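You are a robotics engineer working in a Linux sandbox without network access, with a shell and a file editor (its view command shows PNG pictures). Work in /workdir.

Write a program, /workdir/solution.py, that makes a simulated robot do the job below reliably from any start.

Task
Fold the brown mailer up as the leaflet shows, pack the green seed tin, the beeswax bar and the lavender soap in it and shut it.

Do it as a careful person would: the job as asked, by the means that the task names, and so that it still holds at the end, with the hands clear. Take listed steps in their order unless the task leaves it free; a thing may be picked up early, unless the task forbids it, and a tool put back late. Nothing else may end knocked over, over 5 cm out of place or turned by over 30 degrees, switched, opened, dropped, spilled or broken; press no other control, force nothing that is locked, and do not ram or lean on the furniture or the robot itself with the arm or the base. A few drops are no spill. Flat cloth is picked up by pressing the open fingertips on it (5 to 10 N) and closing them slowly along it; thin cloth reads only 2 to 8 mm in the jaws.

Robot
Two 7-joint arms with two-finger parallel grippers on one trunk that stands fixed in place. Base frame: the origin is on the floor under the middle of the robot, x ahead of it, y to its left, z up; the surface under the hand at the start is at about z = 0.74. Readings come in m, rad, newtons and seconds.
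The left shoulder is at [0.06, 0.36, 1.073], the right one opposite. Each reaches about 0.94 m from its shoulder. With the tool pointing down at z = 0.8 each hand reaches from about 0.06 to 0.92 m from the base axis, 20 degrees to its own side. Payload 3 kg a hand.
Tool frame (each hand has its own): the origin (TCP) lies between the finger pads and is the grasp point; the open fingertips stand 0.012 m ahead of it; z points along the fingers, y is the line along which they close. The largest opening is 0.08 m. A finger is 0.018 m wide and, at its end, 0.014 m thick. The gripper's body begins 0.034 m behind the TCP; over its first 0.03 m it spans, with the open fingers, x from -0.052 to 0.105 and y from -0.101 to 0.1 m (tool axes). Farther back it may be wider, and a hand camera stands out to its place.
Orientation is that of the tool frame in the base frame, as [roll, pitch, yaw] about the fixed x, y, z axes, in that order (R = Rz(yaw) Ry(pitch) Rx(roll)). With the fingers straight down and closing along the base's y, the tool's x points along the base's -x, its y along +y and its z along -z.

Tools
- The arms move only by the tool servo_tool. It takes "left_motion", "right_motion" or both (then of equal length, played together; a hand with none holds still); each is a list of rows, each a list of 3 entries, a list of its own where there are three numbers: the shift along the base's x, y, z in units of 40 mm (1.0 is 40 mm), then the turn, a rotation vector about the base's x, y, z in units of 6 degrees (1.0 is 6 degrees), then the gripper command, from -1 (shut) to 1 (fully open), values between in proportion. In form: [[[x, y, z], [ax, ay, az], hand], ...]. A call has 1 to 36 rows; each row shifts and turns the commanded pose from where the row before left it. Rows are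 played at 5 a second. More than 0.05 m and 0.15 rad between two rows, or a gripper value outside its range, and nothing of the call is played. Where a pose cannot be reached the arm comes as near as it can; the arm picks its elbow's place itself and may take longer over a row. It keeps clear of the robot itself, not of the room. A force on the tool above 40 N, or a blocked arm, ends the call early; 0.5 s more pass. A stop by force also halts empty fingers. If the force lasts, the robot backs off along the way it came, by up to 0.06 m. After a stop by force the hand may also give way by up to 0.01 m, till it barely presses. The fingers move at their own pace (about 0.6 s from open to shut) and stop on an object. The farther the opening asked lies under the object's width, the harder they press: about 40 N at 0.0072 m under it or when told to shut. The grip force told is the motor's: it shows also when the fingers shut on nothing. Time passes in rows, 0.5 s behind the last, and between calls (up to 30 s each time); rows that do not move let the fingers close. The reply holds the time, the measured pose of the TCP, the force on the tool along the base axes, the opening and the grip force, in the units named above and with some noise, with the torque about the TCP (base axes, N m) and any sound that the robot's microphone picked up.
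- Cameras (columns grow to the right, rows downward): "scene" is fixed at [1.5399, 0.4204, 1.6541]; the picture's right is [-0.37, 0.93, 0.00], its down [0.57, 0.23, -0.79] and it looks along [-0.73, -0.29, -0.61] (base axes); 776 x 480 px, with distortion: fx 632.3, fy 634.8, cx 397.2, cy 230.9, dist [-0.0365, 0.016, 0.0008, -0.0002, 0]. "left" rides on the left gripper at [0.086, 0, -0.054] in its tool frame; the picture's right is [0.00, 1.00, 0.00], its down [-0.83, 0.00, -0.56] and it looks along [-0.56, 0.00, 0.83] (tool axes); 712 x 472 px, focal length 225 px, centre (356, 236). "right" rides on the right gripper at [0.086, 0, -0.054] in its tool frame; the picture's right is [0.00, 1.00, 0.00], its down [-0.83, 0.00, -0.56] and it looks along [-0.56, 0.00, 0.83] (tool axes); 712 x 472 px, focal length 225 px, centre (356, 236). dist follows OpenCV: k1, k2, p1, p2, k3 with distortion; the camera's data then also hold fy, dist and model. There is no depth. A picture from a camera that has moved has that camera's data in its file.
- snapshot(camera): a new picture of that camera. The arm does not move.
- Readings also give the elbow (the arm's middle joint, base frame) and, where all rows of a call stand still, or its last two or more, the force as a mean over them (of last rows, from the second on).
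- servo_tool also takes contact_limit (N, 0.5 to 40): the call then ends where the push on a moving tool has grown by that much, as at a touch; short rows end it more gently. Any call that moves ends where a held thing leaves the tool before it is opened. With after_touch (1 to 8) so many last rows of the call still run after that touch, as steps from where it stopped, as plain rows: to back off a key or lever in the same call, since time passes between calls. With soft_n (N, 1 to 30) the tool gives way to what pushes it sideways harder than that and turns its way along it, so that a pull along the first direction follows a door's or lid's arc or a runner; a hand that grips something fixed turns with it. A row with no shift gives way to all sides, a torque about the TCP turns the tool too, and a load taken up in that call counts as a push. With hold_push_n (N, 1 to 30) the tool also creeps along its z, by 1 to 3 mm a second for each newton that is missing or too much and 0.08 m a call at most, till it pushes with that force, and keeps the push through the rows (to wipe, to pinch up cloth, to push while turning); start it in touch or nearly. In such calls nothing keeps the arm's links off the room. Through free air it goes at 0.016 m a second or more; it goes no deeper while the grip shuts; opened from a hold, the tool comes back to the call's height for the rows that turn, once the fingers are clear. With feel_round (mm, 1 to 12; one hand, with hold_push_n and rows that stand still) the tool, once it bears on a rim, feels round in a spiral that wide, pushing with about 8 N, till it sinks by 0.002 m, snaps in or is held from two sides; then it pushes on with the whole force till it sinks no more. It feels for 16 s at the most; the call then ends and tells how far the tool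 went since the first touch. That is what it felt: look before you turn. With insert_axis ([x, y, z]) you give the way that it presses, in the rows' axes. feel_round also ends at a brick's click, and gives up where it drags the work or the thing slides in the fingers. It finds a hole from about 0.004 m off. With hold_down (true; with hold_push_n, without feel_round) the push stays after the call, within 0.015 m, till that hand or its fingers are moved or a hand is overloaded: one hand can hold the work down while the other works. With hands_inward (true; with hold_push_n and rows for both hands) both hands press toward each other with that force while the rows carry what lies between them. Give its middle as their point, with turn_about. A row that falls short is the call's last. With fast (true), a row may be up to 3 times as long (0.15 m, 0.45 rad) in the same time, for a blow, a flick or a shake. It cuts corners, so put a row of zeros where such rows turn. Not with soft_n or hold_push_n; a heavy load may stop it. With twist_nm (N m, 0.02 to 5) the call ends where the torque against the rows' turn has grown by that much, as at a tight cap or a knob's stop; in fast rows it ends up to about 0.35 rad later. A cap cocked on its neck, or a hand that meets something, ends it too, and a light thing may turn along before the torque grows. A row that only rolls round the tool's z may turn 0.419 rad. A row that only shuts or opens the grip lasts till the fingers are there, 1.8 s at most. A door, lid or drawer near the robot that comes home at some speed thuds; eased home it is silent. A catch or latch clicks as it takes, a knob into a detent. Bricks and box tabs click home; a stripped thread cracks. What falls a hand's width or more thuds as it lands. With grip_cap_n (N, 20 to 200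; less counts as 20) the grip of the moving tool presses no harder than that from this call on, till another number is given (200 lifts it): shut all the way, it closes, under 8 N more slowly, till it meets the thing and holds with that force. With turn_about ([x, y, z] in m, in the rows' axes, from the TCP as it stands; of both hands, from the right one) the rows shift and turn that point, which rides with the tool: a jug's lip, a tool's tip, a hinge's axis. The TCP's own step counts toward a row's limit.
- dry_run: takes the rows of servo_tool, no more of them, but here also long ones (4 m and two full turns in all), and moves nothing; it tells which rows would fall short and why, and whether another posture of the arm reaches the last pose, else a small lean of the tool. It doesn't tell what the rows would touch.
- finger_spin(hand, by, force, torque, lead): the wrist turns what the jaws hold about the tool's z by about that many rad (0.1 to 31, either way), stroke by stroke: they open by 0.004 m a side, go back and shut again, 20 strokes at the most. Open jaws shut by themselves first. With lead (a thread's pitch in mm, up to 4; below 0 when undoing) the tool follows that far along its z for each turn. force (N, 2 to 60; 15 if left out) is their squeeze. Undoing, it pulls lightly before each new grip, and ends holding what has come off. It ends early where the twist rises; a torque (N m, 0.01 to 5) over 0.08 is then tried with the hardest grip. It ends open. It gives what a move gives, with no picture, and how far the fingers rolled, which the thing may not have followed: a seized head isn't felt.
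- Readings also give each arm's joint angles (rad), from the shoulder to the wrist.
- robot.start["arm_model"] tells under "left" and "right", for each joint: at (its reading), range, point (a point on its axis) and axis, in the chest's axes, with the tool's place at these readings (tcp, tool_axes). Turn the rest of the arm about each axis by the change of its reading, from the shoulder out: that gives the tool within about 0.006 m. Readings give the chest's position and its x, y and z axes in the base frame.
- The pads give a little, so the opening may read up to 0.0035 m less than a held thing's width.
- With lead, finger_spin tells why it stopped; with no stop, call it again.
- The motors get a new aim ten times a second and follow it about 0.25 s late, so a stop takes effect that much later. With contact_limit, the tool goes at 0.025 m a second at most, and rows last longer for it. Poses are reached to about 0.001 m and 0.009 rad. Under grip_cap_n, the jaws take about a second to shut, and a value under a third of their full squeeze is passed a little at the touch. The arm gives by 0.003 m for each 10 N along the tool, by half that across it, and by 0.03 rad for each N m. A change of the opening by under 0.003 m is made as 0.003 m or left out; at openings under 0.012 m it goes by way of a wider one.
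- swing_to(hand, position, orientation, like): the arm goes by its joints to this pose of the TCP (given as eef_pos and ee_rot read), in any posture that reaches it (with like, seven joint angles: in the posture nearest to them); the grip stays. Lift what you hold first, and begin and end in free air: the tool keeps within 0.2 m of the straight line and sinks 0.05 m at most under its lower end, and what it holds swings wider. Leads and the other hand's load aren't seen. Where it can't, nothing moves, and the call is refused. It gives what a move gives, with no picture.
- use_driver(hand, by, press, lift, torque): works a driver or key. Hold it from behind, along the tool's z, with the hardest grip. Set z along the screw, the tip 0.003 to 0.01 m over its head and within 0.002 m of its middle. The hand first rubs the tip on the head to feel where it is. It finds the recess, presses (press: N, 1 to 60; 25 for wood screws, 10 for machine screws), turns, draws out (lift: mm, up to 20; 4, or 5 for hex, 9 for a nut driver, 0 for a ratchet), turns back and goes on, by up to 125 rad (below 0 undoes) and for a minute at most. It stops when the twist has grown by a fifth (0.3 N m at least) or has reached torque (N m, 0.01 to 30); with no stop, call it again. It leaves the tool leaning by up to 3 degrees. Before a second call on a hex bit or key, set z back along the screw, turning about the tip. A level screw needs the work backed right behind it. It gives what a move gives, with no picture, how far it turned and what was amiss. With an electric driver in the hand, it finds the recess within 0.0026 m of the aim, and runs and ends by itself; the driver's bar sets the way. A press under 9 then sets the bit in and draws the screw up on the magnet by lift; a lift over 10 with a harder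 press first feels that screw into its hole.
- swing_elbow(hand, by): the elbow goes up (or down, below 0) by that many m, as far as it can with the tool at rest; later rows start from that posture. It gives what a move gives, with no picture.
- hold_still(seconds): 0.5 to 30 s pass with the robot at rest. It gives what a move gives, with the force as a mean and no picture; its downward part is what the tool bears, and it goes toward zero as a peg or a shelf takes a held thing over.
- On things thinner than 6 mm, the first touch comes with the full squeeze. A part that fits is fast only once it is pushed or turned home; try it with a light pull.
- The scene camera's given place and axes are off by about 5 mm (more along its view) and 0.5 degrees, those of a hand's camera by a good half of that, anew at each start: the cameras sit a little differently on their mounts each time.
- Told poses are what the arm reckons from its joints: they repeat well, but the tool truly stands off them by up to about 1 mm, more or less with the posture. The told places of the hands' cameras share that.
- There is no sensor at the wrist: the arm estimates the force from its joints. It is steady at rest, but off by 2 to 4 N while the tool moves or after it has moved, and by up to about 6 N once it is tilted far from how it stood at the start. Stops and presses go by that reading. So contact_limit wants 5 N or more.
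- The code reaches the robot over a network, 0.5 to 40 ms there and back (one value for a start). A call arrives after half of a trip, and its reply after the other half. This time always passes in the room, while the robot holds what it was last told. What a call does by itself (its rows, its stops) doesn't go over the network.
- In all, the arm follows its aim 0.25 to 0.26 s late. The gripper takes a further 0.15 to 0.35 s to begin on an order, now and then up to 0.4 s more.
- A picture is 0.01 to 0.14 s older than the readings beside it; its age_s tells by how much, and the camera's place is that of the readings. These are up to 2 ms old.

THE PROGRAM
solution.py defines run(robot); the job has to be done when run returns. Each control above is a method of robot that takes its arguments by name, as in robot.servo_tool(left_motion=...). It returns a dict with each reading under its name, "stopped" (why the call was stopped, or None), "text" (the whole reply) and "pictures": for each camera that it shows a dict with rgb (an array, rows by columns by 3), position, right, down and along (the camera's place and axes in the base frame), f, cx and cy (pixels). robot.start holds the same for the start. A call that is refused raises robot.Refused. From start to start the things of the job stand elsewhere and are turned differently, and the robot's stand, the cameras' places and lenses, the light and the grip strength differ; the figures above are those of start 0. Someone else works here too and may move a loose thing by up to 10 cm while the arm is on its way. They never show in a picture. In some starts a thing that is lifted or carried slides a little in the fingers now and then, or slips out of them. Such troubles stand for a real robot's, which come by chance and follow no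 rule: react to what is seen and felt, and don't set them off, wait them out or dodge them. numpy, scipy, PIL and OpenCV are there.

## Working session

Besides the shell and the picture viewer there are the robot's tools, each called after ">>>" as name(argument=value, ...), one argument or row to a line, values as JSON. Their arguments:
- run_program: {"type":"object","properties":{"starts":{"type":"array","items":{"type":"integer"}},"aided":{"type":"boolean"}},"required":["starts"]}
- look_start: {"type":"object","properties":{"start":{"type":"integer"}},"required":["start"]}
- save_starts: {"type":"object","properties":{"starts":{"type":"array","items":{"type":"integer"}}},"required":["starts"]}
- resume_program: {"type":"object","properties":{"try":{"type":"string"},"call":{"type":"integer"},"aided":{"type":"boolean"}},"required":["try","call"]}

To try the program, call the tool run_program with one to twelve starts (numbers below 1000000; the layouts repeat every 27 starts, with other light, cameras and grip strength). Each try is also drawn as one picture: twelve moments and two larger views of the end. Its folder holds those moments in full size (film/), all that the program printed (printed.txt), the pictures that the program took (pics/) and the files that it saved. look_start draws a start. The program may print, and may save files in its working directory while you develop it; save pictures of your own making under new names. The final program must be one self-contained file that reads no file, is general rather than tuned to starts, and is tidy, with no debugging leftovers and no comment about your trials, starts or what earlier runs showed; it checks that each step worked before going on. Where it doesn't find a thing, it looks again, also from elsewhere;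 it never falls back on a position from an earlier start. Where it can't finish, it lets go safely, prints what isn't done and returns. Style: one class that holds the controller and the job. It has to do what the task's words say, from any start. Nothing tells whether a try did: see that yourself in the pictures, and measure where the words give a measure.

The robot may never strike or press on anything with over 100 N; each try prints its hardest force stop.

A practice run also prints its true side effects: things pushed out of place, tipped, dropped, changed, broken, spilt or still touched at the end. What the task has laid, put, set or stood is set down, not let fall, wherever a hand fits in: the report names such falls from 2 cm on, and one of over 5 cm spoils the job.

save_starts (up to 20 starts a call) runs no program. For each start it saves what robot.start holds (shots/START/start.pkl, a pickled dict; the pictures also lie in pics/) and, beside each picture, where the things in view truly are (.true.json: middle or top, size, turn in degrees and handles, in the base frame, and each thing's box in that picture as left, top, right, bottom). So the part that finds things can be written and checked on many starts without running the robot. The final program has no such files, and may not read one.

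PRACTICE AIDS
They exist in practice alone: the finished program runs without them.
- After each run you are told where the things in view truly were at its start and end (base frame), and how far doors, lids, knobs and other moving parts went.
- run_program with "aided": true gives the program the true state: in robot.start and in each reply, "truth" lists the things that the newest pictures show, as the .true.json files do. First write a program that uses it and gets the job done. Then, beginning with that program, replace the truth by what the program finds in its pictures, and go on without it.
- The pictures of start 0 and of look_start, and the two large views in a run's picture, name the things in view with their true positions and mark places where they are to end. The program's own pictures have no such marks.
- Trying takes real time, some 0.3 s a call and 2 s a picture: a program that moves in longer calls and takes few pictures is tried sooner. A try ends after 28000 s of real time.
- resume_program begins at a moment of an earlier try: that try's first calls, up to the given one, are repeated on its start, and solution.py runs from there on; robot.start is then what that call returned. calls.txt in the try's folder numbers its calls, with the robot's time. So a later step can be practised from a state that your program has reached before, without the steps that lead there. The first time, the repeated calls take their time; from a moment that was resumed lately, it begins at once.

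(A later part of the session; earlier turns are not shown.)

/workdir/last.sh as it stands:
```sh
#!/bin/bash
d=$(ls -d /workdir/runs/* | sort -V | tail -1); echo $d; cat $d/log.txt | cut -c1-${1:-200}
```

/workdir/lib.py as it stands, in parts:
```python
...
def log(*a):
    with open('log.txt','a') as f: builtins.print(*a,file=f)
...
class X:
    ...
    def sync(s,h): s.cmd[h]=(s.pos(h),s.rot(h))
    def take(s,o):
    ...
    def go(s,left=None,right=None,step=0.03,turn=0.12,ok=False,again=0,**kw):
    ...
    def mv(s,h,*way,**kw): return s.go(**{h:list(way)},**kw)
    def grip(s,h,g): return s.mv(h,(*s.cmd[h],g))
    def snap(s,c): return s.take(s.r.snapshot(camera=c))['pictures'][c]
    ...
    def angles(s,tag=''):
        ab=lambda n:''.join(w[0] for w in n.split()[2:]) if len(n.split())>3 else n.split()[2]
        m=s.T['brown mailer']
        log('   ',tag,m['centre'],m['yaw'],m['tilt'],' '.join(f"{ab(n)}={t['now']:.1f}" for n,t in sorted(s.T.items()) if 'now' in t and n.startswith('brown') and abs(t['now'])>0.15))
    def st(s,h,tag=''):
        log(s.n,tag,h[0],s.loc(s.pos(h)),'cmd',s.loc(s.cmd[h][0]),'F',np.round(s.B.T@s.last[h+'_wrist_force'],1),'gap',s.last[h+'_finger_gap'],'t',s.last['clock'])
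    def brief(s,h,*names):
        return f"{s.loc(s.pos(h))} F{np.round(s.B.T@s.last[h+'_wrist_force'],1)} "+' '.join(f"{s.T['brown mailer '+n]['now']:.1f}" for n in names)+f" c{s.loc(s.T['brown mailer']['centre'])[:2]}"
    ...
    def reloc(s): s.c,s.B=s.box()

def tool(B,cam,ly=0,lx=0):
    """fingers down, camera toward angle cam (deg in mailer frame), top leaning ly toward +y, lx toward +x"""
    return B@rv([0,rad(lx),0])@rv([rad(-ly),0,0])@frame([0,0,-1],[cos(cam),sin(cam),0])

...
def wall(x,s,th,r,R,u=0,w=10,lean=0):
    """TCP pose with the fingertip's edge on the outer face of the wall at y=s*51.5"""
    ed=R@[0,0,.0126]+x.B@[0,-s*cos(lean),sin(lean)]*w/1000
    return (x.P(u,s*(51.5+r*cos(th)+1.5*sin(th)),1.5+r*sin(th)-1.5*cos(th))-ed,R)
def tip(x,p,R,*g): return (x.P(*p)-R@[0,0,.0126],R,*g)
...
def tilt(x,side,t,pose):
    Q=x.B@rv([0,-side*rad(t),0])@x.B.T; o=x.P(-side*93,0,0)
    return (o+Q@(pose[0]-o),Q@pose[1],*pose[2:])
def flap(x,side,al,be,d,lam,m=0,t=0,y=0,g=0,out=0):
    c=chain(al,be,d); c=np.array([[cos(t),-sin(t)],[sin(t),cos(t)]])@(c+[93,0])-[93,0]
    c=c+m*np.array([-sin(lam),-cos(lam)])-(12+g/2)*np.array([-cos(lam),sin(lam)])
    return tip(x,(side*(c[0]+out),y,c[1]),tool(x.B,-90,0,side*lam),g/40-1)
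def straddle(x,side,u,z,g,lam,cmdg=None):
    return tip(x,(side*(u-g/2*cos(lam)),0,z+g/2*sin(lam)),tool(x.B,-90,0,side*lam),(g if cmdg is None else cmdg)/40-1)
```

>>> resume_program(
  try="036_start14",
  call=83,
  aided=true,
)

```text
start 14: the program ran to its end; ended at 229 s after 32 calls; force stops 1, the hardest at 40 N; side effects: none; picture: runs/046_start14/film.png
truly, at the start (base frame, m): brown mailer middle [0.621, -0.043, 0.742], turned 172.0 degrees; green seed tin middle [0.871, 0.072, 0.748], turned 52.0 degrees; brown mailer inside top [0.621, -0.047, 0.743], turned 172.0 degrees; beeswax bar middle [0.893, -0.077, 0.748], turned 81.0 degrees; lavender soap middle [0.347, -0.061, 0.749], turned -107.0 degrees; mailer leaflet middle [0.632, -0.403, 0.873], turned 174.0 degrees; brown mailer front wall middle [0.633, 0.037, 0.742], turned to 0.0 degrees (shut 90.0, open 0.0); brown mailer right front ear middle [0.522, 0.052, 0.742], turned to -0.0 degrees (shut 90.0, open 0.0); brown mailer tuck flap middle [0.587, -0.275, 0.742], turned to -0.0 degrees (shut 90.0, open 0.0); brown mailer right lid wing middle [0.496, -0.186, 0.742], turned to 0.0 degrees (shut 90.0, open 0.0); brown mailer left front ear middle [0.744, 0.019, 0.742], turned to -0.0 degrees (shut 90.0, open 0.0); brown mailer lid middle [0.598, -0.201, 0.742], turned to 0.0 degrees (shut 90.0, open 0.0); brown mailer right back ear middle [0.499, -0.105, 0.741], turned to 0.0 degrees (shut 90.0, open 0.0); brown mailer back wall middle [0.61, -0.123, 0.741], turned to 0.0 degrees (shut 90.0, open 0.0); brown mailer left lid wing middle [0.7, -0.216, 0.742], turned to 0.0 degrees (shut 90.0, open 0.0); brown mailer right outer wall middle [0.5, -0.025,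 0.742], turned to -0.0 degrees (shut 90.0, open 0.0)
truly, at the end (base frame, m): brown mailer middle [0.538, -0.112, 0.741], turned -95.0 degrees; green seed tin middle [0.879, 0.083, 0.748], turned 35.0 degrees; brown mailer inside top [0.542, -0.113, 0.743], turned -95.0 degrees; beeswax bar middle [0.893, -0.077, 0.748], turned 81.0 degrees; brown mailer right back ear middle [0.589, -0.23, 0.767], turned to -9.7 degrees (shut 90.0, open 0.0); brown mailer front wall middle [0.485, -0.108, 0.77], turned to 86.1 degrees (shut 90.0, open 0.0); brown mailer left front ear middle [0.492, 0.004, 0.769], turned to -7.8 degrees (shut 90.0, open 0.0); brown mailer right wall top middle [0.524, -0.267, 0.742], turned to 0.7 degrees (shut 90.0, open 0.0); brown mailer right inner wall middle [0.521, -0.298, 0.743], turned to 0.5 degrees (shut 90.0, open 0.0); brown mailer right lid wing middle [0.617, -0.223, 0.842], turned to 0.5 degrees (shut 90.0, open 0.0); brown mailer right outer wall middle [0.527, -0.234, 0.742], turned to 0.5 degrees (shut 90.0, open 0.0); brown mailer left outer wall middle [0.549, 0.01, 0.742], turned to 0.4 degrees (shut 90.0, open 0.0); brown mailer right front ear middle [0.47, -0.219, 0.769], turned to -10.8 degrees (shut 90.0, open 0.0); brown mailer left wall top middle [0.552, 0.042, 0.742], turned to 1.0 degrees (shut 90.0, open 0.0); brown mailer back wall middle [0.596, -0.118, 0.77], turned to 76.5 degrees (shut 90.0, open 0.0); brown mailer left back ear middle [0.609, -0.006, 0.768], turned to -8.4 degrees (shut 90.0, open 0.0)
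truly, parts that move: brown mailer front wall turns from 90 (shut) to 0 (open) degrees: 0 at the start, 0 to 144.7 on the way, 86.1 at the end; brown mailer right front ear turns from 90 (shut) to 0 (open) degrees: -0 at the start, -19.9 to -0 on the way, -10.8 at the end; brown mailer tuck flap turns from 90 (shut) to 0 (open) degrees: -0 at the start, -0.3 to 0.3 on the way, -0.3 at the end; brown mailer right lid wing turns from 90 (shut) to 0 (open) degrees: 0 at the start, 0 to 0.6 on the way, 0.5 at the end; brown mailer left front ear turns from 90 (shut) to 0 (open) degrees: -0 at the start, -19.9 to -0 on the way, -7.8 at the end; brown mailer lid turns from 90 (shut) to 0 (open) degrees: 0 at the start, -41.7 to 0 on the way, -14.7 at the end; brown mailer right back ear turns from 90 (shut) to 0 (open) degrees: 0 at the start, -29.3 to 0 on the way, -9.7 at the end; brown mailer back wall turns from 90 (shut) to 0 (open) degrees: 0 at the start, 0 to 148.5 on the way, 76.5 at the end
```

```bash
cd /workdir && ./last.sh 150 | grep -v "^    free\|^back\|^behind"; tail -3 runs/046*/calls.txt
```

```text
/workdir/runs/046_start14
    off [0.585, -0.009, 0.741] 0.0 0 bw=138.3 fw=61.8 lbe=-5.6 lfe=-10.9 llw=0.4 low=4.1 lid=-37.4 rbe=-5.1 rfe=-10.6 rlw=0.6 tf=0.3
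    out [0.585, -0.009, 0.741] 0.0 0 bw=141.5 fw=61.7 lbe=-11.0 lfe=-10.9 llw=0.4 low=4.1 lid=-16.9 rbe=-11.0 rfe=-10.6 rlw=0.6 tf=-0.3
148 [ 1.4 27.3 37.8] F[2.3 3.5 6.1] 141.2 -16.8 61.7 -10.9 -11.4 c[ 0. -2.]
152 [ 1.5 25.9 37.1] F[-0.8  6.2 11.2] 143.4 -16.8 61.7 -10.9 -13.6 c[ 0. -2.]
156 [ 1.4 24.6 36.7] F[ 0.3  5.3 14.7] 144.7 -16.7 61.7 -10.9 -16.9 c[ 0. -2.]
160 [ 1.9 22.2 35.8] F[-2.4  6.8 19.4] 146.5 -16.6 61.6 -10.9 -20.6 c[ 1. -4.]
    held [0.586, -0.012, 0.741] 0.0 0 bw=148.5 fw=61.6 lbe=-29.3 lfe=-10.9 llw=0.4 low=4.1 lid=-16.6 rbe=-29.3 rfe=-10.6 rlw=0.6 tf=-0.3
    eased [0.586, -0.017, 0.742] 0.0 0 bw=121.7 fw=61.5 lbe=-13.9 lfe=-10.9 llw=0.4 low=5.4 lid=-15.5 rbe=-13.9 rfe=-10.6 rlw=0.6 tf=-0.3
70 [ 0.9 35.9 42. ] F[-0.2  1.7  1.6] 121.4 -15.5 83.9 -10.9 -13.9 c[  1. -10.] [  0.6 -82.9  50.3] F[ 0.3 -0.8 -1.5]  c[  1. -10.]
90 [ 0.9 36.1 41.9] F[-0.4  2.2  2. ] 122.7 -15.5 101.5 -10.9 -13.9 c[  1. -10.] [  1.1 -67.6  53.6] F[-1.5 -3.3 -0.9]  c[  1. -10.]
110 [ 0.1 35.9 41.8] F[-0.2  3.2  1.8] 129.4 -15.5 114.0 -10.9 -13.9 c[ 0. -4.] [  1.  -51.9  50.9] F[-1.2 -4.8  0.6]  c[ 0. -4.]
125 [ 0.3 35.9 41.8] F[0.  3.1 2. ] 135.5 -15.3 119.1 -10.9 -13.9 c[0. 5.] [  1.  -40.4  45.5] F[-2.9 -1.9  1.7]  c[0. 5.]
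135 [ 0.1 35.8 41.9] F[-0.4  3.   2.3] 135.4 -16.1 127.9 -10.9 -13.9 c[0. 6.] [  0.7 -34.   41.6] F[-1.8 -2.2  3.2]  c[0. 6.]
143 [ 0.1 36.  42.2] F[0. 2. 3.] 135.0 -18.4 135.7 -10.9 -13.9 c[0. 5.] [  0.4 -29.6  37.6] F[-1.3 -1.5  3.3]  c[0. 5.]
149 [ 0.2 36.2 42.3] F[0.6 1.4 4.3] 134.8 -21.7 141.4 -12.2 -13.9 c[0. 6.] [  1.  -26.6  34.7] F[-0.2 -2.   6.9]  c[0. 6.]
154 [ 0.3 36.6 42.5] F[0.8 2.1 4. ] 134.4 -23.1 143.9 -15.8 -13.9 c[0. 6.] [  0.9 -25.2  33.3] F[-2.4 -4.7 10.4]  c[0. 6.]
    held [0.585, -0.002, 0.741] 0.0 0 bw=134.4 fw=144.7 lbe=-13.9 lfe=-19.9 llw=0.4 low=6.1 lid=-23.1 rbe=-13.9 rfe=-19.9 rlw=0.6 row=0.6 tf=-0.3
    released [0.584, 0.001, 0.745] 0.0 4 bw=85.2 fw=86.1 lbe=-13.9 lfe=-10.8 llw=0.4 low=6.1 lid=-16.5 rbe=-13.9 rfe=-10.8 rlw=0.6 row=0.5 tf=-0.3
    grip [0.584, 0.002, 0.745] 0.0 4 bw=84.0 fw=82.3 lbe=-13.9 lfe=-10.8 llw=0.4 low=3.3 lwt=2.6 lid=-16.5 rbe=-13.9 rfe=-10.8 rlw=0.6 row=0.5 tf=-0.3
EARS 27
    grip [0.538, -0.112, 0.741] -95.0 0 bw=76.5 fw=86.1 lbe=-5.9 lfe=-7.8 liw=1.2 llw=0.4 low=0.4 lwt=1.0 lid=-14.7 rbe=-9.7 rfe=-10.8 riw=0.5 rlw=0.5
  stopped: 32 stopped in row 7 (right hand): the force on the tool passed its limit at 40 N ; the commanded pose is now the measured one
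     [0.538, -0.112, 0.741] -95.0 0 bw=76.5 fw=86.1 lbe=-8.4 lfe=-7.8 liw=1.2 llw=0.4 low=0.4 lwt=1.0 lid=-14.7 rbe=-9.7 rfe=-10.8 riw=0.5 rlw=0.5 row
ABORT
113 225.9 s servo_tool
114 227.2 s servo_tool
115 229.0 s servo_tool
```

```bash
cd /workdir && grep free runs/046*/log.txt; tail -12 runs/046*/calls.txt
```

```text
    free [0.511, -0.116, 0.812] -86.0 68 bw=76.0 fw=70.0 lbe=-5.2 lfe=-10.7 llw=0.4 low=0.5 lwt=1.3 lid=-14.5 rbe=-11.1 rfe=-10.8 riw=0.4 rlw=0.5 row=2.1 rwt=0.5 tf=-0.3
104 206.3 s servo_tool
105 210.3 s servo_tool
106 211.5 s servo_tool
107 216.8 s servo_tool
108 217.9 s servo_tool
109 220.7 s servo_tool
110 220.7 s snapshot
111 220.8 s snapshot
112 224.3 s servo_tool
113 225.9 s servo_tool
114 227.2 s servo_tool
115 229.0 s servo_tool
```

View /workdir/runs/046_start14/film.png

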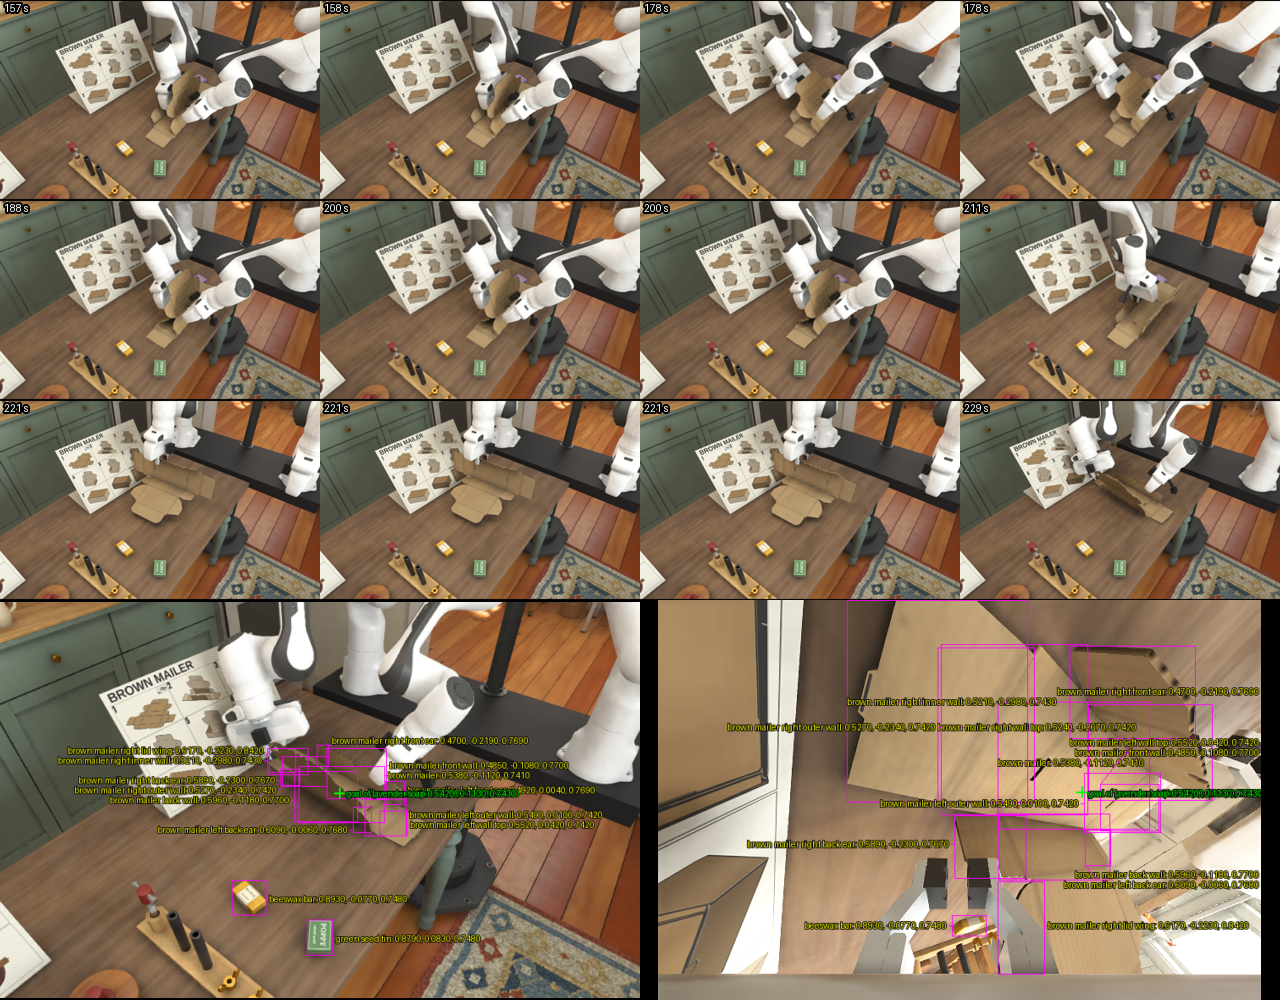

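```bash
cd /workdir && ls runs/046*/film runs/046*/pics; python3 -c "
from PIL import Image
import glob
f=sorted(glob.glob('runs/046*/pics/*scene.png'))
a=Image.open(f[-1]).crop((300,60,620,300)).resize((960,720),Image.LANCZOS); a.save('pics/o.png')"; tail -9 runs/046*/joints.txt | python3 -c "
import sys,json
for l in sys.stdin: v=json.loads(l); print(v[0],v[3],v[4])"
```

```text
runs/046_start14/film:
00_157s.png
01_158s.png
02_178s.png
03_178s.png
04_188s.png
05_200s.png
06_200s.png
07_211s.png
08_221s.png
09_221s.png
10_221s.png
11_229s.png

runs/046_start14/pics:
112_scene.json
112_scene.png
133_scene.json
133_scene.png
142_scene.json
142_scene.png
143_scene.json
143_scene.png
[0.5004, 0.3524, 1.0006] [0.5841, -0.0536, 0.7888] [-3.072, -0.003, 0.0]
[0.5005, 0.3524, 1.0006] [0.584, -0.0535, 0.7888] [-3.072, -0.003, 0.002]
[0.5005, 0.3521, 1.0007] [0.5456, 0.0407, 0.7889] [-3.068, -0.007, -1.567]
[0.5005, 0.3522, 1.0007] [0.5455, 0.0407, 0.7888] [-3.068, -0.005, -1.567]
[0.5006, 0.3522, 1.0006] [0.5449, -0.16, 0.9378] [-3.068, -0.002, -1.569]
[0.4453, -0.013, 0.8512] [0.5495, -0.2888, 0.8516] [2.742, 0.173, -2.756]
[0.4503, -0.0499, 0.7892] [0.5494, -0.2889, 0.8517] [2.742, 0.173, -2.765]
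[0.4503, -0.0497, 0.7891] [0.5494, -0.2889, 0.8516] [2.742, 0.173, -2.765]
[0.4503, -0.0498, 0.7891] [0.5732, -0.2836, 0.8042] [2.768, 0.168, -2.758]
```

View /workdir/pics/o.png

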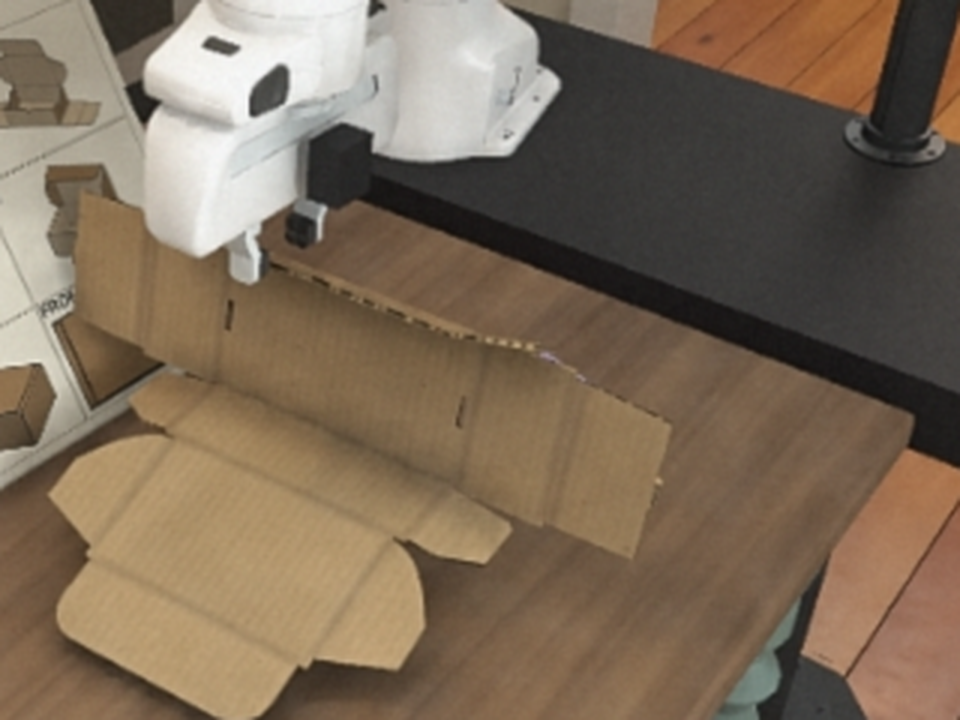

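```bash
cd /workdir && cp solution.py exp_all.py && cat > solution.py <<'E'
import sys,os
sys.path.insert(0,'/workdir')
from lib import *
@guarded
def run(robot):
    x=X(robot); x.snap('scene'); x.snap('right'); x.angles('start'); x.st('right'); x.g['right']=-1
    x.grip('right',0); x.angles('open'); x.st('right'); x.snap('right')
    for i in range(5):
        p,R=x.cmd['right']; x.mv('right',(p+[0,0,.012],R)); x.angles('up')
    x.snap('scene')
E
```

```text
(no output)
```

>>> resume_program(
  try="046_start14",
  call=107,
  aided=true,
)

```text
start 14: the program ran to its end; ended at 222 s after 10 calls; force stops 0; side effects: none; picture: runs/047_start14/film.png
truly, at the start (base frame, m): brown mailer middle [0.621, -0.043, 0.742], turned 172.0 degrees; green seed tin middle [0.871, 0.072, 0.748], turned 52.0 degrees; brown mailer inside top [0.621, -0.047, 0.743], turned 172.0 degrees; beeswax bar middle [0.893, -0.077, 0.748], turned 81.0 degrees; lavender soap middle [0.347, -0.061, 0.749], turned -107.0 degrees; mailer leaflet middle [0.632, -0.403, 0.873], turned 174.0 degrees; brown mailer front wall middle [0.633, 0.037, 0.742], turned to 0.0 degrees (shut 90.0, open 0.0); brown mailer right front ear middle [0.522, 0.052, 0.742], turned to -0.0 degrees (shut 90.0, open 0.0); brown mailer tuck flap middle [0.587, -0.275, 0.742], turned to -0.0 degrees (shut 90.0, open 0.0); brown mailer right lid wing middle [0.496, -0.186, 0.742], turned to 0.0 degrees (shut 90.0, open 0.0); brown mailer left front ear middle [0.744, 0.019, 0.742], turned to -0.0 degrees (shut 90.0, open 0.0); brown mailer lid middle [0.598, -0.201, 0.742], turned to 0.0 degrees (shut 90.0, open 0.0); brown mailer right back ear middle [0.499, -0.105, 0.741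], turned to 0.0 degrees (shut 90.0, open 0.0); brown mailer back wall middle [0.61, -0.123, 0.741], turned to 0.0 degrees (shut 90.0, open 0.0); brown mailer left lid wing middle [0.7, -0.216, 0.742], turned to 0.0 degrees (shut 90.0, open 0.0); brown mailer right outer wall middle [0.5, -0.025, 0.742], turned to -0.0 degrees (shut 90.0, open 0.0)
truly, at the end (base frame, m): brown mailer middle [0.604, 0.041, 0.741], turned -90.0 degrees; green seed tin middle [0.879, 0.083, 0.748], turned 35.0 degrees; brown mailer inside top [0.608, 0.041, 0.743], turned -90.0 degrees; beeswax bar middle [0.893, -0.077, 0.748], turned 81.0 degrees; lavender soap middle [0.346, -0.061, 0.749], turned -107.0 degrees; brown mailer front wall middle [0.549, 0.04, 0.77], turned to 81.7 degrees (shut 90.0, open 0.0); brown mailer left front ear middle [0.544, 0.152, 0.768], turned to -10.8 degrees (shut 90.0, open 0.0); brown mailer right front ear middle [0.545, -0.072, 0.768], turned to -10.8 degrees (shut 90.0, open 0.0); brown mailer back wall middle [0.661, 0.041, 0.77], turned to 80.9 degrees (shut 90.0, open 0.0); brown mailer lid middle [0.686, 0.041, 0.844], turned to -16.1 degrees (shut 90.0, open 0.0); brown mailer left outer wall middle [0.604, 0.163, 0.742], turned to 0.4 degrees (shut 90.0, open 0.0); brown mailer right outer wall middle [0.605, -0.082, 0.742], turned to 0.2 degrees (shut 90.0, open 0.0); brown mailer left lid wing middle [0.686, 0.144, 0.844], turned to 0.4 degrees (shut 90.0, open 0.0); brown mailer right lid wing middle [0.687, -0.062, 0.844], turned to 0.6 degrees (shut 90.0, open 0.0); brown mailer left back ear middle [0.664, 0.153, 0.768], turned to -11.7 degrees (shut 90.0, open 0.0); brown mailer right back ear middle [0.665, -0.071, 0.768], turned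 to -11.1 degrees (shut 90.0, open 0.0)
truly, parts that move: brown mailer front wall turns from 90 (shut) to 0 (open) degrees: 0 at the start, 0 to 144.7 on the way, 81.7 at the end; brown mailer right front ear turns from 90 (shut) to 0 (open) degrees: -0 at the start, -19.9 to -0 on the way, -10.8 at the end; brown mailer tuck flap turns from 90 (shut) to 0 (open) degrees: -0 at the start, -0.3 to 0.3 on the way, -0.3 at the end; brown mailer right lid wing turns from 90 (shut) to 0 (open) degrees: 0 at the start, 0 to 0.6 on the way, 0.6 at the end; brown mailer left front ear turns from 90 (shut) to 0 (open) degrees: -0 at the start, -19.9 to -0 on the way, -10.8 at the end; brown mailer lid turns from 90 (shut) to 0 (open) degrees: 0 at the start, -41.7 to 0 on the way, -16.1 at the end; brown mailer right back ear turns from 90 (shut) to 0 (open) degrees: 0 at the start, -29.3 to 0 on the way, -11.1 at the end; brown mailer back wall turns from 90 (shut) to 0 (open) degrees: 0 at the start, 0 to 148.5 on the way, 80.9 at the end
```

```bash
cd /workdir && ./last.sh 150; ls runs/047*/pics | grep png
```

```text
/workdir/runs/047_start14
    start [0.599, 0.041, 0.745] -90.0 4 bw=80.7 fw=82.4 lbe=-11.7 lfe=-10.8 llw=0.4 low=0.8 lwt=1.3 lid=-16.5 rbe=-11.1 rfe=-10.8 row=0.5
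2  r [  0.1 -53.7  48.8] cmd [  0.1 -53.7  48.8] F [ 1.4 -1.7  2.7] gap 0.0029 t 216.8
    open [0.616, 0.041, 0.745] -90.0 4 bw=80.6 fw=82.7 lbe=-11.7 lfe=-10.8 llw=0.4 low=0.8 lwt=1.3 lid=-16.5 rbe=-11.1 rfe=-10.8 row=0.5
3  r [  0.3 -53.9  48.6] cmd [  0.1 -53.7  48.8] F [ 1.9 -2.1  1.4] gap 0.0397 t 218.0
    up [0.61, 0.041, 0.751] -90.0 11 bw=80.6 fw=81.8 lbe=-11.7 lfe=-10.8 llw=0.4 low=0.8 lwt=1.3 lid=-16.5 rbe=-11.1 rfe=-10.8 row=0.5
    up [0.604, 0.041, 0.741] -90.0 0 bw=80.9 fw=81.7 lbe=-11.7 lfe=-10.8 llw=0.4 low=0.4 lwt=1.2 lid=-16.1 rbe=-11.1 rfe=-10.8 rlw=0.6 row=0.2
    up [0.604, 0.041, 0.741] -90.0 0 bw=80.9 fw=81.7 lbe=-11.7 lfe=-10.8 llw=0.4 low=0.4 lwt=1.2 lid=-16.1 rbe=-11.1 rfe=-10.8 rlw=0.6 row=0.2
    up [0.604, 0.041, 0.741] -90.0 0 bw=80.9 fw=81.7 lbe=-11.7 lfe=-10.8 llw=0.4 low=0.4 lwt=1.2 lid=-16.1 rbe=-11.1 rfe=-10.8 rlw=0.6 row=0.2 tf=-0.3
    up [0.604, 0.041, 0.741] -90.0 0 bw=80.9 fw=81.7 lbe=-11.7 lfe=-10.8 llw=0.4 low=0.4 lwt=1.2 lid=-16.1 rbe=-11.1 rfe=-10.8 rlw=0.6 row=0.2 tf=-0.3
142_scene.png
143_right.png
145_right.png
151_scene.png
```

```bash
cd /workdir
sed "s/walls(robot,x); log('EARS',x.n); //" exp_all.py > solution.py; tail -3 runs/047*/calls.txt
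```

```text
115 221.2 s servo_tool
116 221.9 s servo_tool
117 221.9 s snapshot
```

>>> resume_program(
  try="047_start14",
  call=116,
  aided=true,
)

```text
start 14: the program ran to its end; ended at 421 s after 122 calls; force stops 0; side effects: swap box front is still touched; swap box left inner is still touched; picture: runs/048_start14/film.png
truly, at the start (base frame, m): brown mailer middle [0.621, -0.043, 0.742], turned 172.0 degrees; green seed tin middle [0.871, 0.072, 0.748], turned 52.0 degrees; brown mailer inside top [0.621, -0.047, 0.743], turned 172.0 degrees; beeswax bar middle [0.893, -0.077, 0.748], turned 81.0 degrees; lavender soap middle [0.347, -0.061, 0.749], turned -107.0 degrees; mailer leaflet middle [0.632, -0.403, 0.873], turned 174.0 degrees; brown mailer front wall middle [0.633, 0.037, 0.742], turned to 0.0 degrees (shut 90.0, open 0.0); brown mailer right front ear middle [0.522, 0.052, 0.742], turned to -0.0 degrees (shut 90.0, open 0.0); brown mailer tuck flap middle [0.587, -0.275, 0.742], turned to -0.0 degrees (shut 90.0, open 0.0); brown mailer right lid wing middle [0.496, -0.186, 0.742], turned to 0.0 degrees (shut 90.0, open 0.0); brown mailer left front ear middle [0.744, 0.019, 0.742], turned to -0.0 degrees (shut 90.0, open 0.0); brown mailer lid middle [0.598, -0.201, 0.742], turned to 0.0 degrees (shut 90.0, open 0.0); brown mailer right back ear middle [0.499, -0.105, 0.741], turned to 0.0 degrees (shut 90.0, open 0.0); brown mailer back wall middle [0.61, -0.123, 0.741], turned to 0.0 degrees (shut 90.0, open 0.0); brown mailer left lid wing middle [0.7, -0.216, 0.742], turned to 0.0 degrees (shut 90.0, open 0.0); brown mailer right outer wall middle [0.5, -0.025, 0.742], turned to -0.0 degrees (shut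 90.0, open 0.0)
truly, at the end (base frame, m): brown mailer middle [0.605, 0.04, 0.742], turned -90.0 degrees; green seed tin middle [0.879, 0.083, 0.748], turned 35.0 degrees; brown mailer inside top [0.609, 0.04, 0.743], turned -90.0 degrees; beeswax bar middle [0.893, -0.077, 0.748], turned 81.0 degrees; lavender soap middle [0.346, -0.061, 0.749], turned -107.0 degrees; brown mailer left inner wall middle [0.606, 0.14, 0.807], turned to 42.4 degrees (shut 90.0, open 0.0); brown mailer right front ear middle [0.574, -0.046, 0.77], turned to 98.6 degrees (shut 90.0, open 0.0); brown mailer left wall top middle [0.606, 0.167, 0.792], turned to 59.1 degrees (shut 90.0, open 0.0); brown mailer front wall middle [0.552, 0.041, 0.771], turned to 87.2 degrees (shut 90.0, open 0.0); brown mailer left front ear middle [0.575, 0.131, 0.771], turned to 89.2 degrees (shut 90.0, open 0.0); brown mailer left back ear middle [0.637, 0.131, 0.771], turned to 88.2 degrees (shut 90.0, open 0.0); brown mailer left outer wall middle [0.606, 0.151, 0.765], turned to 53.8 degrees (shut 90.0, open 0.0); brown mailer left lid wing middle [0.681, 0.143, 0.846], turned to 0.0 degrees (shut 90.0, open 0.0); brown mailer right back ear middle [0.636, -0.047, 0.771], turned to 97.2 degrees (shut 90.0, open 0.0); brown mailer right outer wall middle [0.604, -0.082, 0.742], turned to 0.8 degrees (shut 90.0, open 0.0); brown mailer lid middle [0.68, 0.04, 0.846], turned to -17.3 degrees (shut 90.0, open 0.0)
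truly, parts that move: brown mailer front wall turns from 90 (shut) to 0 (open) degrees: 0 at the start, 0 to 89.1 on the way, 87.2 at the end; brown mailer right front ear turns from 90 (shut) to 0 (open) degrees: -0 at the start, -10.8 to 165.9 on the way, 98.6 at the end; brown mailer tuck flap turns from 90 (shut) to 0 (open) degrees: -0 at the start, -0 to -0 on the way, -0 at the end; brown mailer right lid wing turns from 90 (shut) to 0 (open) degrees: 0 at the start, -1 to 0.6 on the way, -0.9 at the end; brown mailer left front ear turns from 90 (shut) to 0 (open) degrees: -0 at the start, -10.8 to 164.9 on the way, 89.2 at the end; brown mailer lid turns from 90 (shut) to 0 (open) degrees: 0 at the start, -17.8 to 0 on the way, -17.3 at the end; brown mailer right back ear turns from 90 (shut) to 0 (open) degrees: 0 at the start, -11.1 to 162.8 on the way, 97.2 at the end; brown mailer back wall turns from 90 (shut) to 0 (open) degrees: 0 at the start, 0 to 92.8 on the way, 85.9 at the end
```

```bash
cd /workdir && ./last.sh 150 | awk '/SIDES/{f=1} f||/stopp|ABORT|CLEAR|held/'; tail -3 runs/048*/calls.txt
```

```text
    held [0.606, 0.043, 0.742] -88.0 0 bw=66.5 fw=86.8 lbe=-11.7 lfe=-10.8 llw=0.4 low=0.3 lwt=1.1 lid=-16.1 rbe=162.8 rfe=-10.8 rlw=-1.0 row=0.2
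    held [0.605, 0.042, 0.742] -89.0 0 bw=69.0 fw=87.2 lbe=-11.7 lfe=-10.8 llw=0.4 low=0.3 lwt=1.1 lid=-16.1 rbe=97.3 rfe=165.5 rlw=-1.0 row=0.2
    held [0.606, 0.04, 0.742] -91.0 0 bw=67.0 fw=87.0 lbe=163.2 lfe=-10.8 liw=1.2 llw=0.4 low=0.2 lwt=1.1 lid=-16.2 rbe=97.2 rfe=98.8 rlw=-0.9 row=0.2
    held [0.605, 0.041, 0.742] -90.0 0 bw=69.1 fw=87.3 lbe=97.4 lfe=164.6 liw=1.2 llw=0.4 low=0.2 lwt=1.1 lid=-16.2 rbe=97.2 rfe=98.8 rlw=-0.9 row=0.3
SIDES 61
ear [-87.   44.4  53.3] F[-4.2  1.7  1.1] 0.2 1.1 1.2 68.5 87.4 91.3 98.2 c[2. 1.] 0.0029
10 [-86.5  36.3  52. ] F[-6.8  1.3 -1. ] 0.2 1.1 1.2 77.9 88.0 91.7 98.2 c[3. 1.]
20 [-87.5  27.3  47.9] F[-3.7  1.8 -0.3] 0.2 1.1 1.2 87.9 87.8 91.6 98.2 c[2. 1.]
25 [-87.3  23.6  45.2] F[-5.7  1.1  0.8] 0.2 1.1 1.2 92.8 88.0 91.4 98.2 c[2. 1.]
28 [-87.3  22.4  46.6] F[-6.1  3.7  6.3] 0.8 1.1 1.2 92.8 89.1 91.3 98.2 c[ 3. -0.]
open [-85.6  20.3  43.8] F[-1.4  0.3 -1.2] 0.8 1.1 1.2 86.4 87.3 91.3 98.2 c[0. 0.]
    righted [0.605, 0.04, 0.742] -90.0 0 bw=85.4 fw=87.2 lbe=91.3 lfe=98.2 liw=1.2 low=0.8 lwt=1.1 lid=-17.5 rbe=97.2 rfe=98.7 rlw=-0.9 row=0.3
    tilted [0.605, 0.039, 0.758] -90.0 10 bw=84.3 fw=87.4 lbe=91.3 lfe=98.2 liw=1.2 low=0.8 lwt=1.1 lid=-17.5 rbe=97.2 rfe=98.7 rlw=-0.9 row=9.8 rwt=0
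at [-221.7  -21.4   50.4] F[-2.6  0.   1.1] 0.8 1.1 1.2 84.3 87.3 91.3 98.2 c[ 2. -0.]
    released [0.605, 0.04, 0.742] -90.0 0 bw=83.7 fw=87.2 lbe=94.3 lfe=98.2 liw=1.5 low=50.9 lwt=37.2 lid=-17.4 rbe=97.2 rfe=98.6 rlw=-0.9 row=0.8 rwt
103 50 54 [-78.5   0.6  68.1] F[-2.7 -0.9  2.6] 90.7 80.4 8.8 83.2 87.3 94.3 98.2 c[ 1. -0.] 0.0543 0.1
96.5 48 54 [-72.4   0.6  66.1] F[-2.3 -1.1 -0.1] 90.7 82.9 8.5 83.2 87.3 94.3 98.2 c[ 1. -0.] 0.0543 0.0
96.5 38 52 [-71.    1.   53.1] F[-1.2 -0.2  0.8] 90.4 90.1 21.3 83.7 87.3 93.5 98.2 c[ 1. -0.] 0.0515 0.3
96.5 30 42 [-75.1   0.4  42.8] F[0.1 0.9 2. ] 89.3 93.7 38.8 84.6 87.5 90.5 89.4 c[0. 0.] 0.0422 1.4
96.5 24 32 [-79.9   0.4  36.2] F[-1.9  0.9  0.4] 88.9 95.8 51.8 85.2 87.4 89.3 89.4 c[0. 0.] 0.0325 2.1
96.5 18 32 [-79.6   1.1  31.3] F[-2.5 -0.9  2.5] 89.3 97.0 54.0 85.5 87.5 90.0 89.4 c[ 1. -0.] 0.0321 1.0
96.5 15 32 [-79.8   0.5  27.3] F[-2.   0.9  2.8] 89.1 97.4 55.8 85.6 87.5 89.4 89.4 c[0. 0.] 0.0321 1.0
96.5 12 32 [-79.7   0.5  26.1] F[-2.4 -2.2  6.5] 89.1 97.1 56.7 85.7 87.5 89.4 89.4 c[0. 0.] 0.0319 0.3
96.5 10 26 [-82.    1.   26.2] F[-0.6 -3.5  9.6] 89.2 97.6 61.2 86.0 87.4 89.3 89.5 c[0. 0.] 0.0276 4.2
96.5 10 20 [-84.2   0.7  26.1] F[ 2.8 -2.1  7.3] 88.9 92.3 70.4 85.9 87.3 89.3 89.3 c[0. 0.] 0.0239 13.9
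96.5 10 15 [-84.7   0.8  26.1] F[ 6.8 -1.7  6.7] 88.9 91.4 71.7 85.9 87.3 89.3 89.3 c[0. 0.] 0.0236 24.6
pinch [-85.5   0.6  26.3] F[ 6.9 -2.7  6.8] 88.9 90.6 72.9 85.9 87.3 89.3 89.3 c[-1.  0.] 0.0232 23.0
open [-84.4   0.5  26.6] F[-0.8  0.6 -1.3] 88.8 91.2 70.0 85.9 87.3 89.3 89.3 c[0. 0.]
    free [0.605, 0.04, 0.742] -90.0 0 bw=85.9 fw=87.3 lbe=88.2 lfe=89.2 liw=42.4 low=53.8 lwt=59.0 lid=-17.4 rbe=97.2 rfe=98.6 rlw=-0.9 row=0.8 rwt=0.
236 420.6 s servo_tool
237 420.6 s snapshot
238 420.6 s snapshot
```

```bash
cd /workdir
cat > solution.py <<'E'
import sys,os
sys.path.insert(0,'/workdir')
from lib import *
@guarded
def run(robot):
    x=X(robot); x.snap('scene'); x.reloc(); side=-1; w='left'; S='left'
    N=(S+' outer wall',S+' wall top',S+' inner wall','back wall','front wall',S+' back ear',S+' front ear')
    L=lambda t:log(t,x.brief(w,*N),x.last[w+'_finger_gap'],x.last[w+'_grip_force'])
    x.g[w]=32/40-1; L('start')
    for u,z,g in((96.5,20,26),(96,20,20),(96,20,15)):
        g0=(x.g[w]+1)*40
        x.mv(w,straddle(x,side,u,z,g,0,g0),step=.004); x.grip(w,g/40-1); L(g)
    x.mv(w,straddle(x,side,95.5,20,10,0,15),step=.004); x.mv(w,(*x.cmd[w],-1),grip_cap_n=20); L('pinch'); x.take(robot.hold_still(seconds=1)); L('pinch')
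    for z in(18,16,14,12):
        x.mv(w,straddle(x,side,95.5,z,10,0,0),step=.002); L(z)
    x.mv(w,(*x.cmd[w],-.4),grip_cap_n=200); L('open'); p,R=x.cmd[w]; x.mv(w,(p+[0,0,.07],R),step=.012); x.angles('free'); x.snap(w)
E
```

```text
(no output)
```

>>> resume_program(
  try="048_start14",
  call=220,
  aided=true,
)

```text
start 14: the program ran to its end; ended at 422 s after 17 calls; force stops 0; side effects: swap box front is still touched; picture: runs/049_start14/film.png
truly, at the start (base frame, m): brown mailer middle [0.621, -0.043, 0.742], turned 172.0 degrees; green seed tin middle [0.871, 0.072, 0.748], turned 52.0 degrees; brown mailer inside top [0.621, -0.047, 0.743], turned 172.0 degrees; beeswax bar middle [0.893, -0.077, 0.748], turned 81.0 degrees; lavender soap middle [0.347, -0.061, 0.749], turned -107.0 degrees; mailer leaflet middle [0.632, -0.403, 0.873], turned 174.0 degrees; brown mailer front wall middle [0.633, 0.037, 0.742], turned to 0.0 degrees (shut 90.0, open 0.0); brown mailer right front ear middle [0.522, 0.052, 0.742], turned to -0.0 degrees (shut 90.0, open 0.0); brown mailer tuck flap middle [0.587, -0.275, 0.742], turned to -0.0 degrees (shut 90.0, open 0.0); brown mailer right lid wing middle [0.496, -0.186, 0.742], turned to 0.0 degrees (shut 90.0, open 0.0); brown mailer left front ear middle [0.744, 0.019, 0.742], turned to -0.0 degrees (shut 90.0, open 0.0); brown mailer lid middle [0.598, -0.201, 0.742], turned to 0.0 degrees (shut 90.0, open 0.0); brown mailer right back ear middle [0.499, -0.105, 0.741], turned to 0.0 degrees (shut 90.0, open 0.0); brown mailer back wall middle [0.61, -0.123, 0.741], turned to 0.0 degrees (shut 90.0, open 0.0); brown mailer left lid wing middle [0.7, -0.216, 0.742], turned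 to 0.0 degrees (shut 90.0, open 0.0); brown mailer right outer wall middle [0.5, -0.025, 0.742], turned to -0.0 degrees (shut 90.0, open 0.0)
truly, at the end (base frame, m): brown mailer middle [0.605, 0.04, 0.742], turned -90.0 degrees; green seed tin middle [0.879, 0.083, 0.748], turned 35.0 degrees; brown mailer inside top [0.609, 0.04, 0.743], turned -90.0 degrees; beeswax bar middle [0.893, -0.077, 0.748], turned 81.0 degrees; lavender soap middle [0.346, -0.061, 0.749], turned -107.0 degrees; brown mailer left wall top middle [0.606, 0.131, 0.8], turned to 77.9 degrees (shut 90.0, open 0.0); brown mailer right front ear middle [0.574, -0.046, 0.77], turned to 98.6 degrees (shut 90.0, open 0.0); brown mailer left inner wall middle [0.606, 0.127, 0.773], turned to 101.2 degrees (shut 90.0, open 0.0); brown mailer front wall middle [0.552, 0.041, 0.771], turned to 87.2 degrees (shut 90.0, open 0.0); brown mailer left outer wall middle [0.606, 0.134, 0.771], turned to 89.6 degrees (shut 90.0, open 0.0); brown mailer left front ear middle [0.575, 0.131, 0.77], turned to 89.4 degrees (shut 90.0, open 0.0); brown mailer left back ear middle [0.637, 0.13, 0.771], turned to 89.4 degrees (shut 90.0, open 0.0); brown mailer left lid wing middle [0.681, 0.143, 0.846], turned to 0.0 degrees (shut 90.0, open 0.0); brown mailer right back ear middle [0.636, -0.047, 0.771], turned to 97.1 degrees (shut 90.0, open 0.0); brown mailer right outer wall middle [0.605, -0.082, 0.742], turned to 0.8 degrees (shut 90.0, open 0.0); brown mailer right wall top middle [0.604, -0.114, 0.743], turned to 0.4 degrees (shut 90.0, open 0.0)
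truly, parts that move: brown mailer front wall turns from 90 (shut) to 0 (open) degrees: 0 at the start, 0 to 89.1 on the way, 87.2 at the end; brown mailer right front ear turns from 90 (shut) to 0 (open) degrees: -0 at the start, -10.8 to 165.9 on the way, 98.6 at the end; brown mailer tuck flap turns from 90 (shut) to 0 (open) degrees: -0 at the start, -0 to -0 on the way, -0 at the end; brown mailer right lid wing turns from 90 (shut) to 0 (open) degrees: 0 at the start, -1 to 0.6 on the way, -0.9 at the end; brown mailer left front ear turns from 90 (shut) to 0 (open) degrees: -0 at the start, -10.8 to 164.9 on the way, 89.4 at the end; brown mailer lid turns from 90 (shut) to 0 (open) degrees: 0 at the start, -17.8 to 0 on the way, -17.4 at the end; brown mailer right back ear turns from 90 (shut) to 0 (open) degrees: 0 at the start, -11.1 to 162.8 on the way, 97.1 at the end; brown mailer back wall turns from 90 (shut) to 0 (open) degrees: 0 at the start, 0 to 92.8 on the way, 85.6 at the end
```

```bash
cd /workdir && ./last.sh 190; tail -2 runs/049*/calls.txt
```

```text
/workdir/runs/049_start14
start [-79.7   0.6  36.4] F[-1.9  0.9  0.4] 88.9 95.8 51.8 85.2 87.4 89.3 89.4 c[0. 0.] 0.0325 1.3
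26 [-83.    0.1  32.6] F[-0.9  0.6  0. ] 88.9 97.0 60.2 85.6 87.4 89.3 89.3 c[0. 0.] 0.0264 1.3
20 [-85.3   0.2  32.8] F[ 4.8 -0.9 -0.5] 89.0 95.5 66.0 85.7 87.5 89.4 89.3 c[-1.  0.] 0.0228 7.1
15 [-88.5  -0.6  33.1] F[ 2.  -0.9  0.1] 89.0 78.1 91.5 85.6 87.5 89.3 89.3 c[-0. -1.] 0.0167 5.3
pinch [-90.7   0.3  33.1] F[-0.2 -1.1  1.2] 89.9 71.0 109.1 85.6 87.5 89.5 89.5 c[ 1. -0.] 0.0093 16.8
pinch [-90.8   0.3  33.1] F[ 0.3 -1.8  1.5] 89.9 71.1 109.0 85.6 87.5 89.5 89.5 c[0. 0.] 0.0093 17.4
18 [-90.8   0.4  33.1] F[-0.3 -3.5  4. ] 89.9 71.1 109.0 85.6 87.5 89.5 89.5 c[0. 0.] 0.0093 16.8
16 [-90.7   0.4  33. ] F[-1.9 -3.8  8.5] 90.0 71.3 108.8 85.6 87.4 89.5 89.5 c[ 1. -0.] 0.0093 16.4
14 [-90.7   0.4  33. ] F[-0.7 -3.1 11.5] 89.9 71.8 108.4 85.6 87.4 89.5 89.5 c[ 1. -0.] 0.0093 16.7
12 [-90.5   0.7  32.3] F[-1.8 -5.3 14.6] 89.9 76.8 103.5 85.6 87.4 89.5 89.5 c[ 1. -0.] 0.0093 17.7
open [-90.8   0.5  32.1] F[-1.2 -1.3 -2.4] 89.6 77.7 101.5 85.6 87.2 89.4 89.4 c[ 1. -0.] 0.0243 0.1
    free [0.605, 0.04, 0.742] -90.0 0 bw=85.6 fw=87.2 lbe=89.4 lfe=89.4 liw=101.2 low=89.6 lwt=77.9 rbe=97.1 rfe=98.6 row=0.8 rwt=0.4
236 421.8 s servo_tool
237 421.8 s snapshot
```

```bash
cd /workdir
cat > solution.py <<'E'
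import sys,os
sys.path.insert(0,'/workdir')
from lib import *
def seat(x,w,side,L):
    R=tool(x.B,-90); x.mv(w,(*tip(x,(side*88,0,85),R),-1)); x.grip(w,-1); x.mv(w,tip(x,(side*88,0,65),R),step=.01)
    for z in(60,57,54,51,48):
        o=x.mv(w,tip(x,(side*88,0,z),R),step=.002,ok=True); L(z); log('    ',[k for k in o if 'left' not in k and 'right' not in k],[l for l in o['text'].split('\n') if not l.startswith(('left','right','chest','clock','truth'))][:3]) if z==48 else 0
    x.mv(w,tip(x,(side*88,0,90),R),step=.01); L('up')
@guarded
def run(robot):
    x=X(robot); x.snap('scene'); x.reloc(); B=x.B; side=-1; w='left'; S='left'; h='right'
    names=lambda S:(S+' outer wall',S+' wall top',S+' inner wall','back wall','front wall')
    L=lambda t:log(t,x.brief(w,*names(S)),x.last[w+'_finger_gap'],x.last[w+'_grip_force'])
    seat(x,w,side,L)
    x.grip(h,-.3); p,R=x.cmd[h]; x.mv(h,(p-R[:,2]*.03,R),step=.004); x.mv(h,tip(x,(95,-57,100),R),step=.015); x.angles('let go'); x.reloc(); B=x.B
    side,w,h,S=1,'right','left','right'
    H=tool(B,180,-3,-30)
    x.go(**{h:[(*tip(x,(-90,-57,100),H),-.3)],w:[(*tip(x,(175,-22,110),tool(B,-90)),-1)]})
    x.mv(h,tip(x,(-54,-54,38),H),step=.015); x.grip(h,-1); x.angles('grip')
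    p,R=x.cmd[h]; x.mv(h,(p+[0,.02,0],R),step=.01); x.snap('scene'); x.reloc(); B=x.B
    G=x.cmd[h]; F=lambda *a,**k:flap(x,side,*a,**k)
    a=F(0,0,56.4,25,10,10,-22,out=15)
    x.go(**{w:[(a[0]+[0,0,.07],a[1],-1)]}); x.go(**{w:[a],h:[tilt(x,side,10,G)]},step=.012,turn=.04); x.angles('tilted')
    x.mv(w,F(0,0,56.4,25,10,10,-22),step=.005)
    for al,be,t in((10,2,7),(20,8,3),(30,15,0),(42,24,0)):
        x.go(**{w:[F(al,be,56.4,25,11,t,-22)],h:[tilt(x,side,t,G)]},step=.007,turn=.02)
    x.mv(w,*[F(al,be,44,lam,y=y) for al,be,lam,y in((52,33,22,-18),(62,42,18,-12),(75,52,12,-6),(88,65,6,0),(92,80,3,0))],step=.008); L('over')
    x.take(robot.hold_still(seconds=5))
    x.mv(w,F(75,62,44,10),F(60,52,44,12),F(45,45,44,12),F(45,45,44,12,out=25),step=.012); x.angles('released')
    x.mv(w,F(45,45,44,12,out=25,g=54),step=.012); x.grip(w,x.g[w])
    x.mv(w,*[F(al,be,46,12,g=54) for al,be in((50,50),(62,55),(78,65),(88,78))],step=.008)
    for u,z,g,lam in((103,50,54,12),(96.5,48,54,12),(96.5,38,52,6),(96.5,30,42,0),(96.5,24,32,0),(96,21,22,0),(96,21,15,0)):
        g0=(x.g[w]+1)*40
        x.mv(w,straddle(x,side,u,z,g,lam,g0),step=.004)
        if g<g0-1: x.grip(w,g/40-1); L(g)
    x.mv(w,straddle(x,side,95.5,21,10,0,15),step=.004); x.mv(w,(*x.cmd[w],-1),grip_cap_n=20); L('pinch')
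    for z in(16,13,10,7):
        x.mv(w,straddle(x,side,95.5,z,10,0,0),step=.002); L(z)
    x.mv(w,(*x.cmd[w],-.4),grip_cap_n=200); L('open'); x.sync(w); p,R=x.cmd[w]; x.mv(w,(p+[0,0,.07],R),step=.012); x.angles('free')
    seat(x,w,side,L); x.snap('scene')
E
```

```text
(no output)
```

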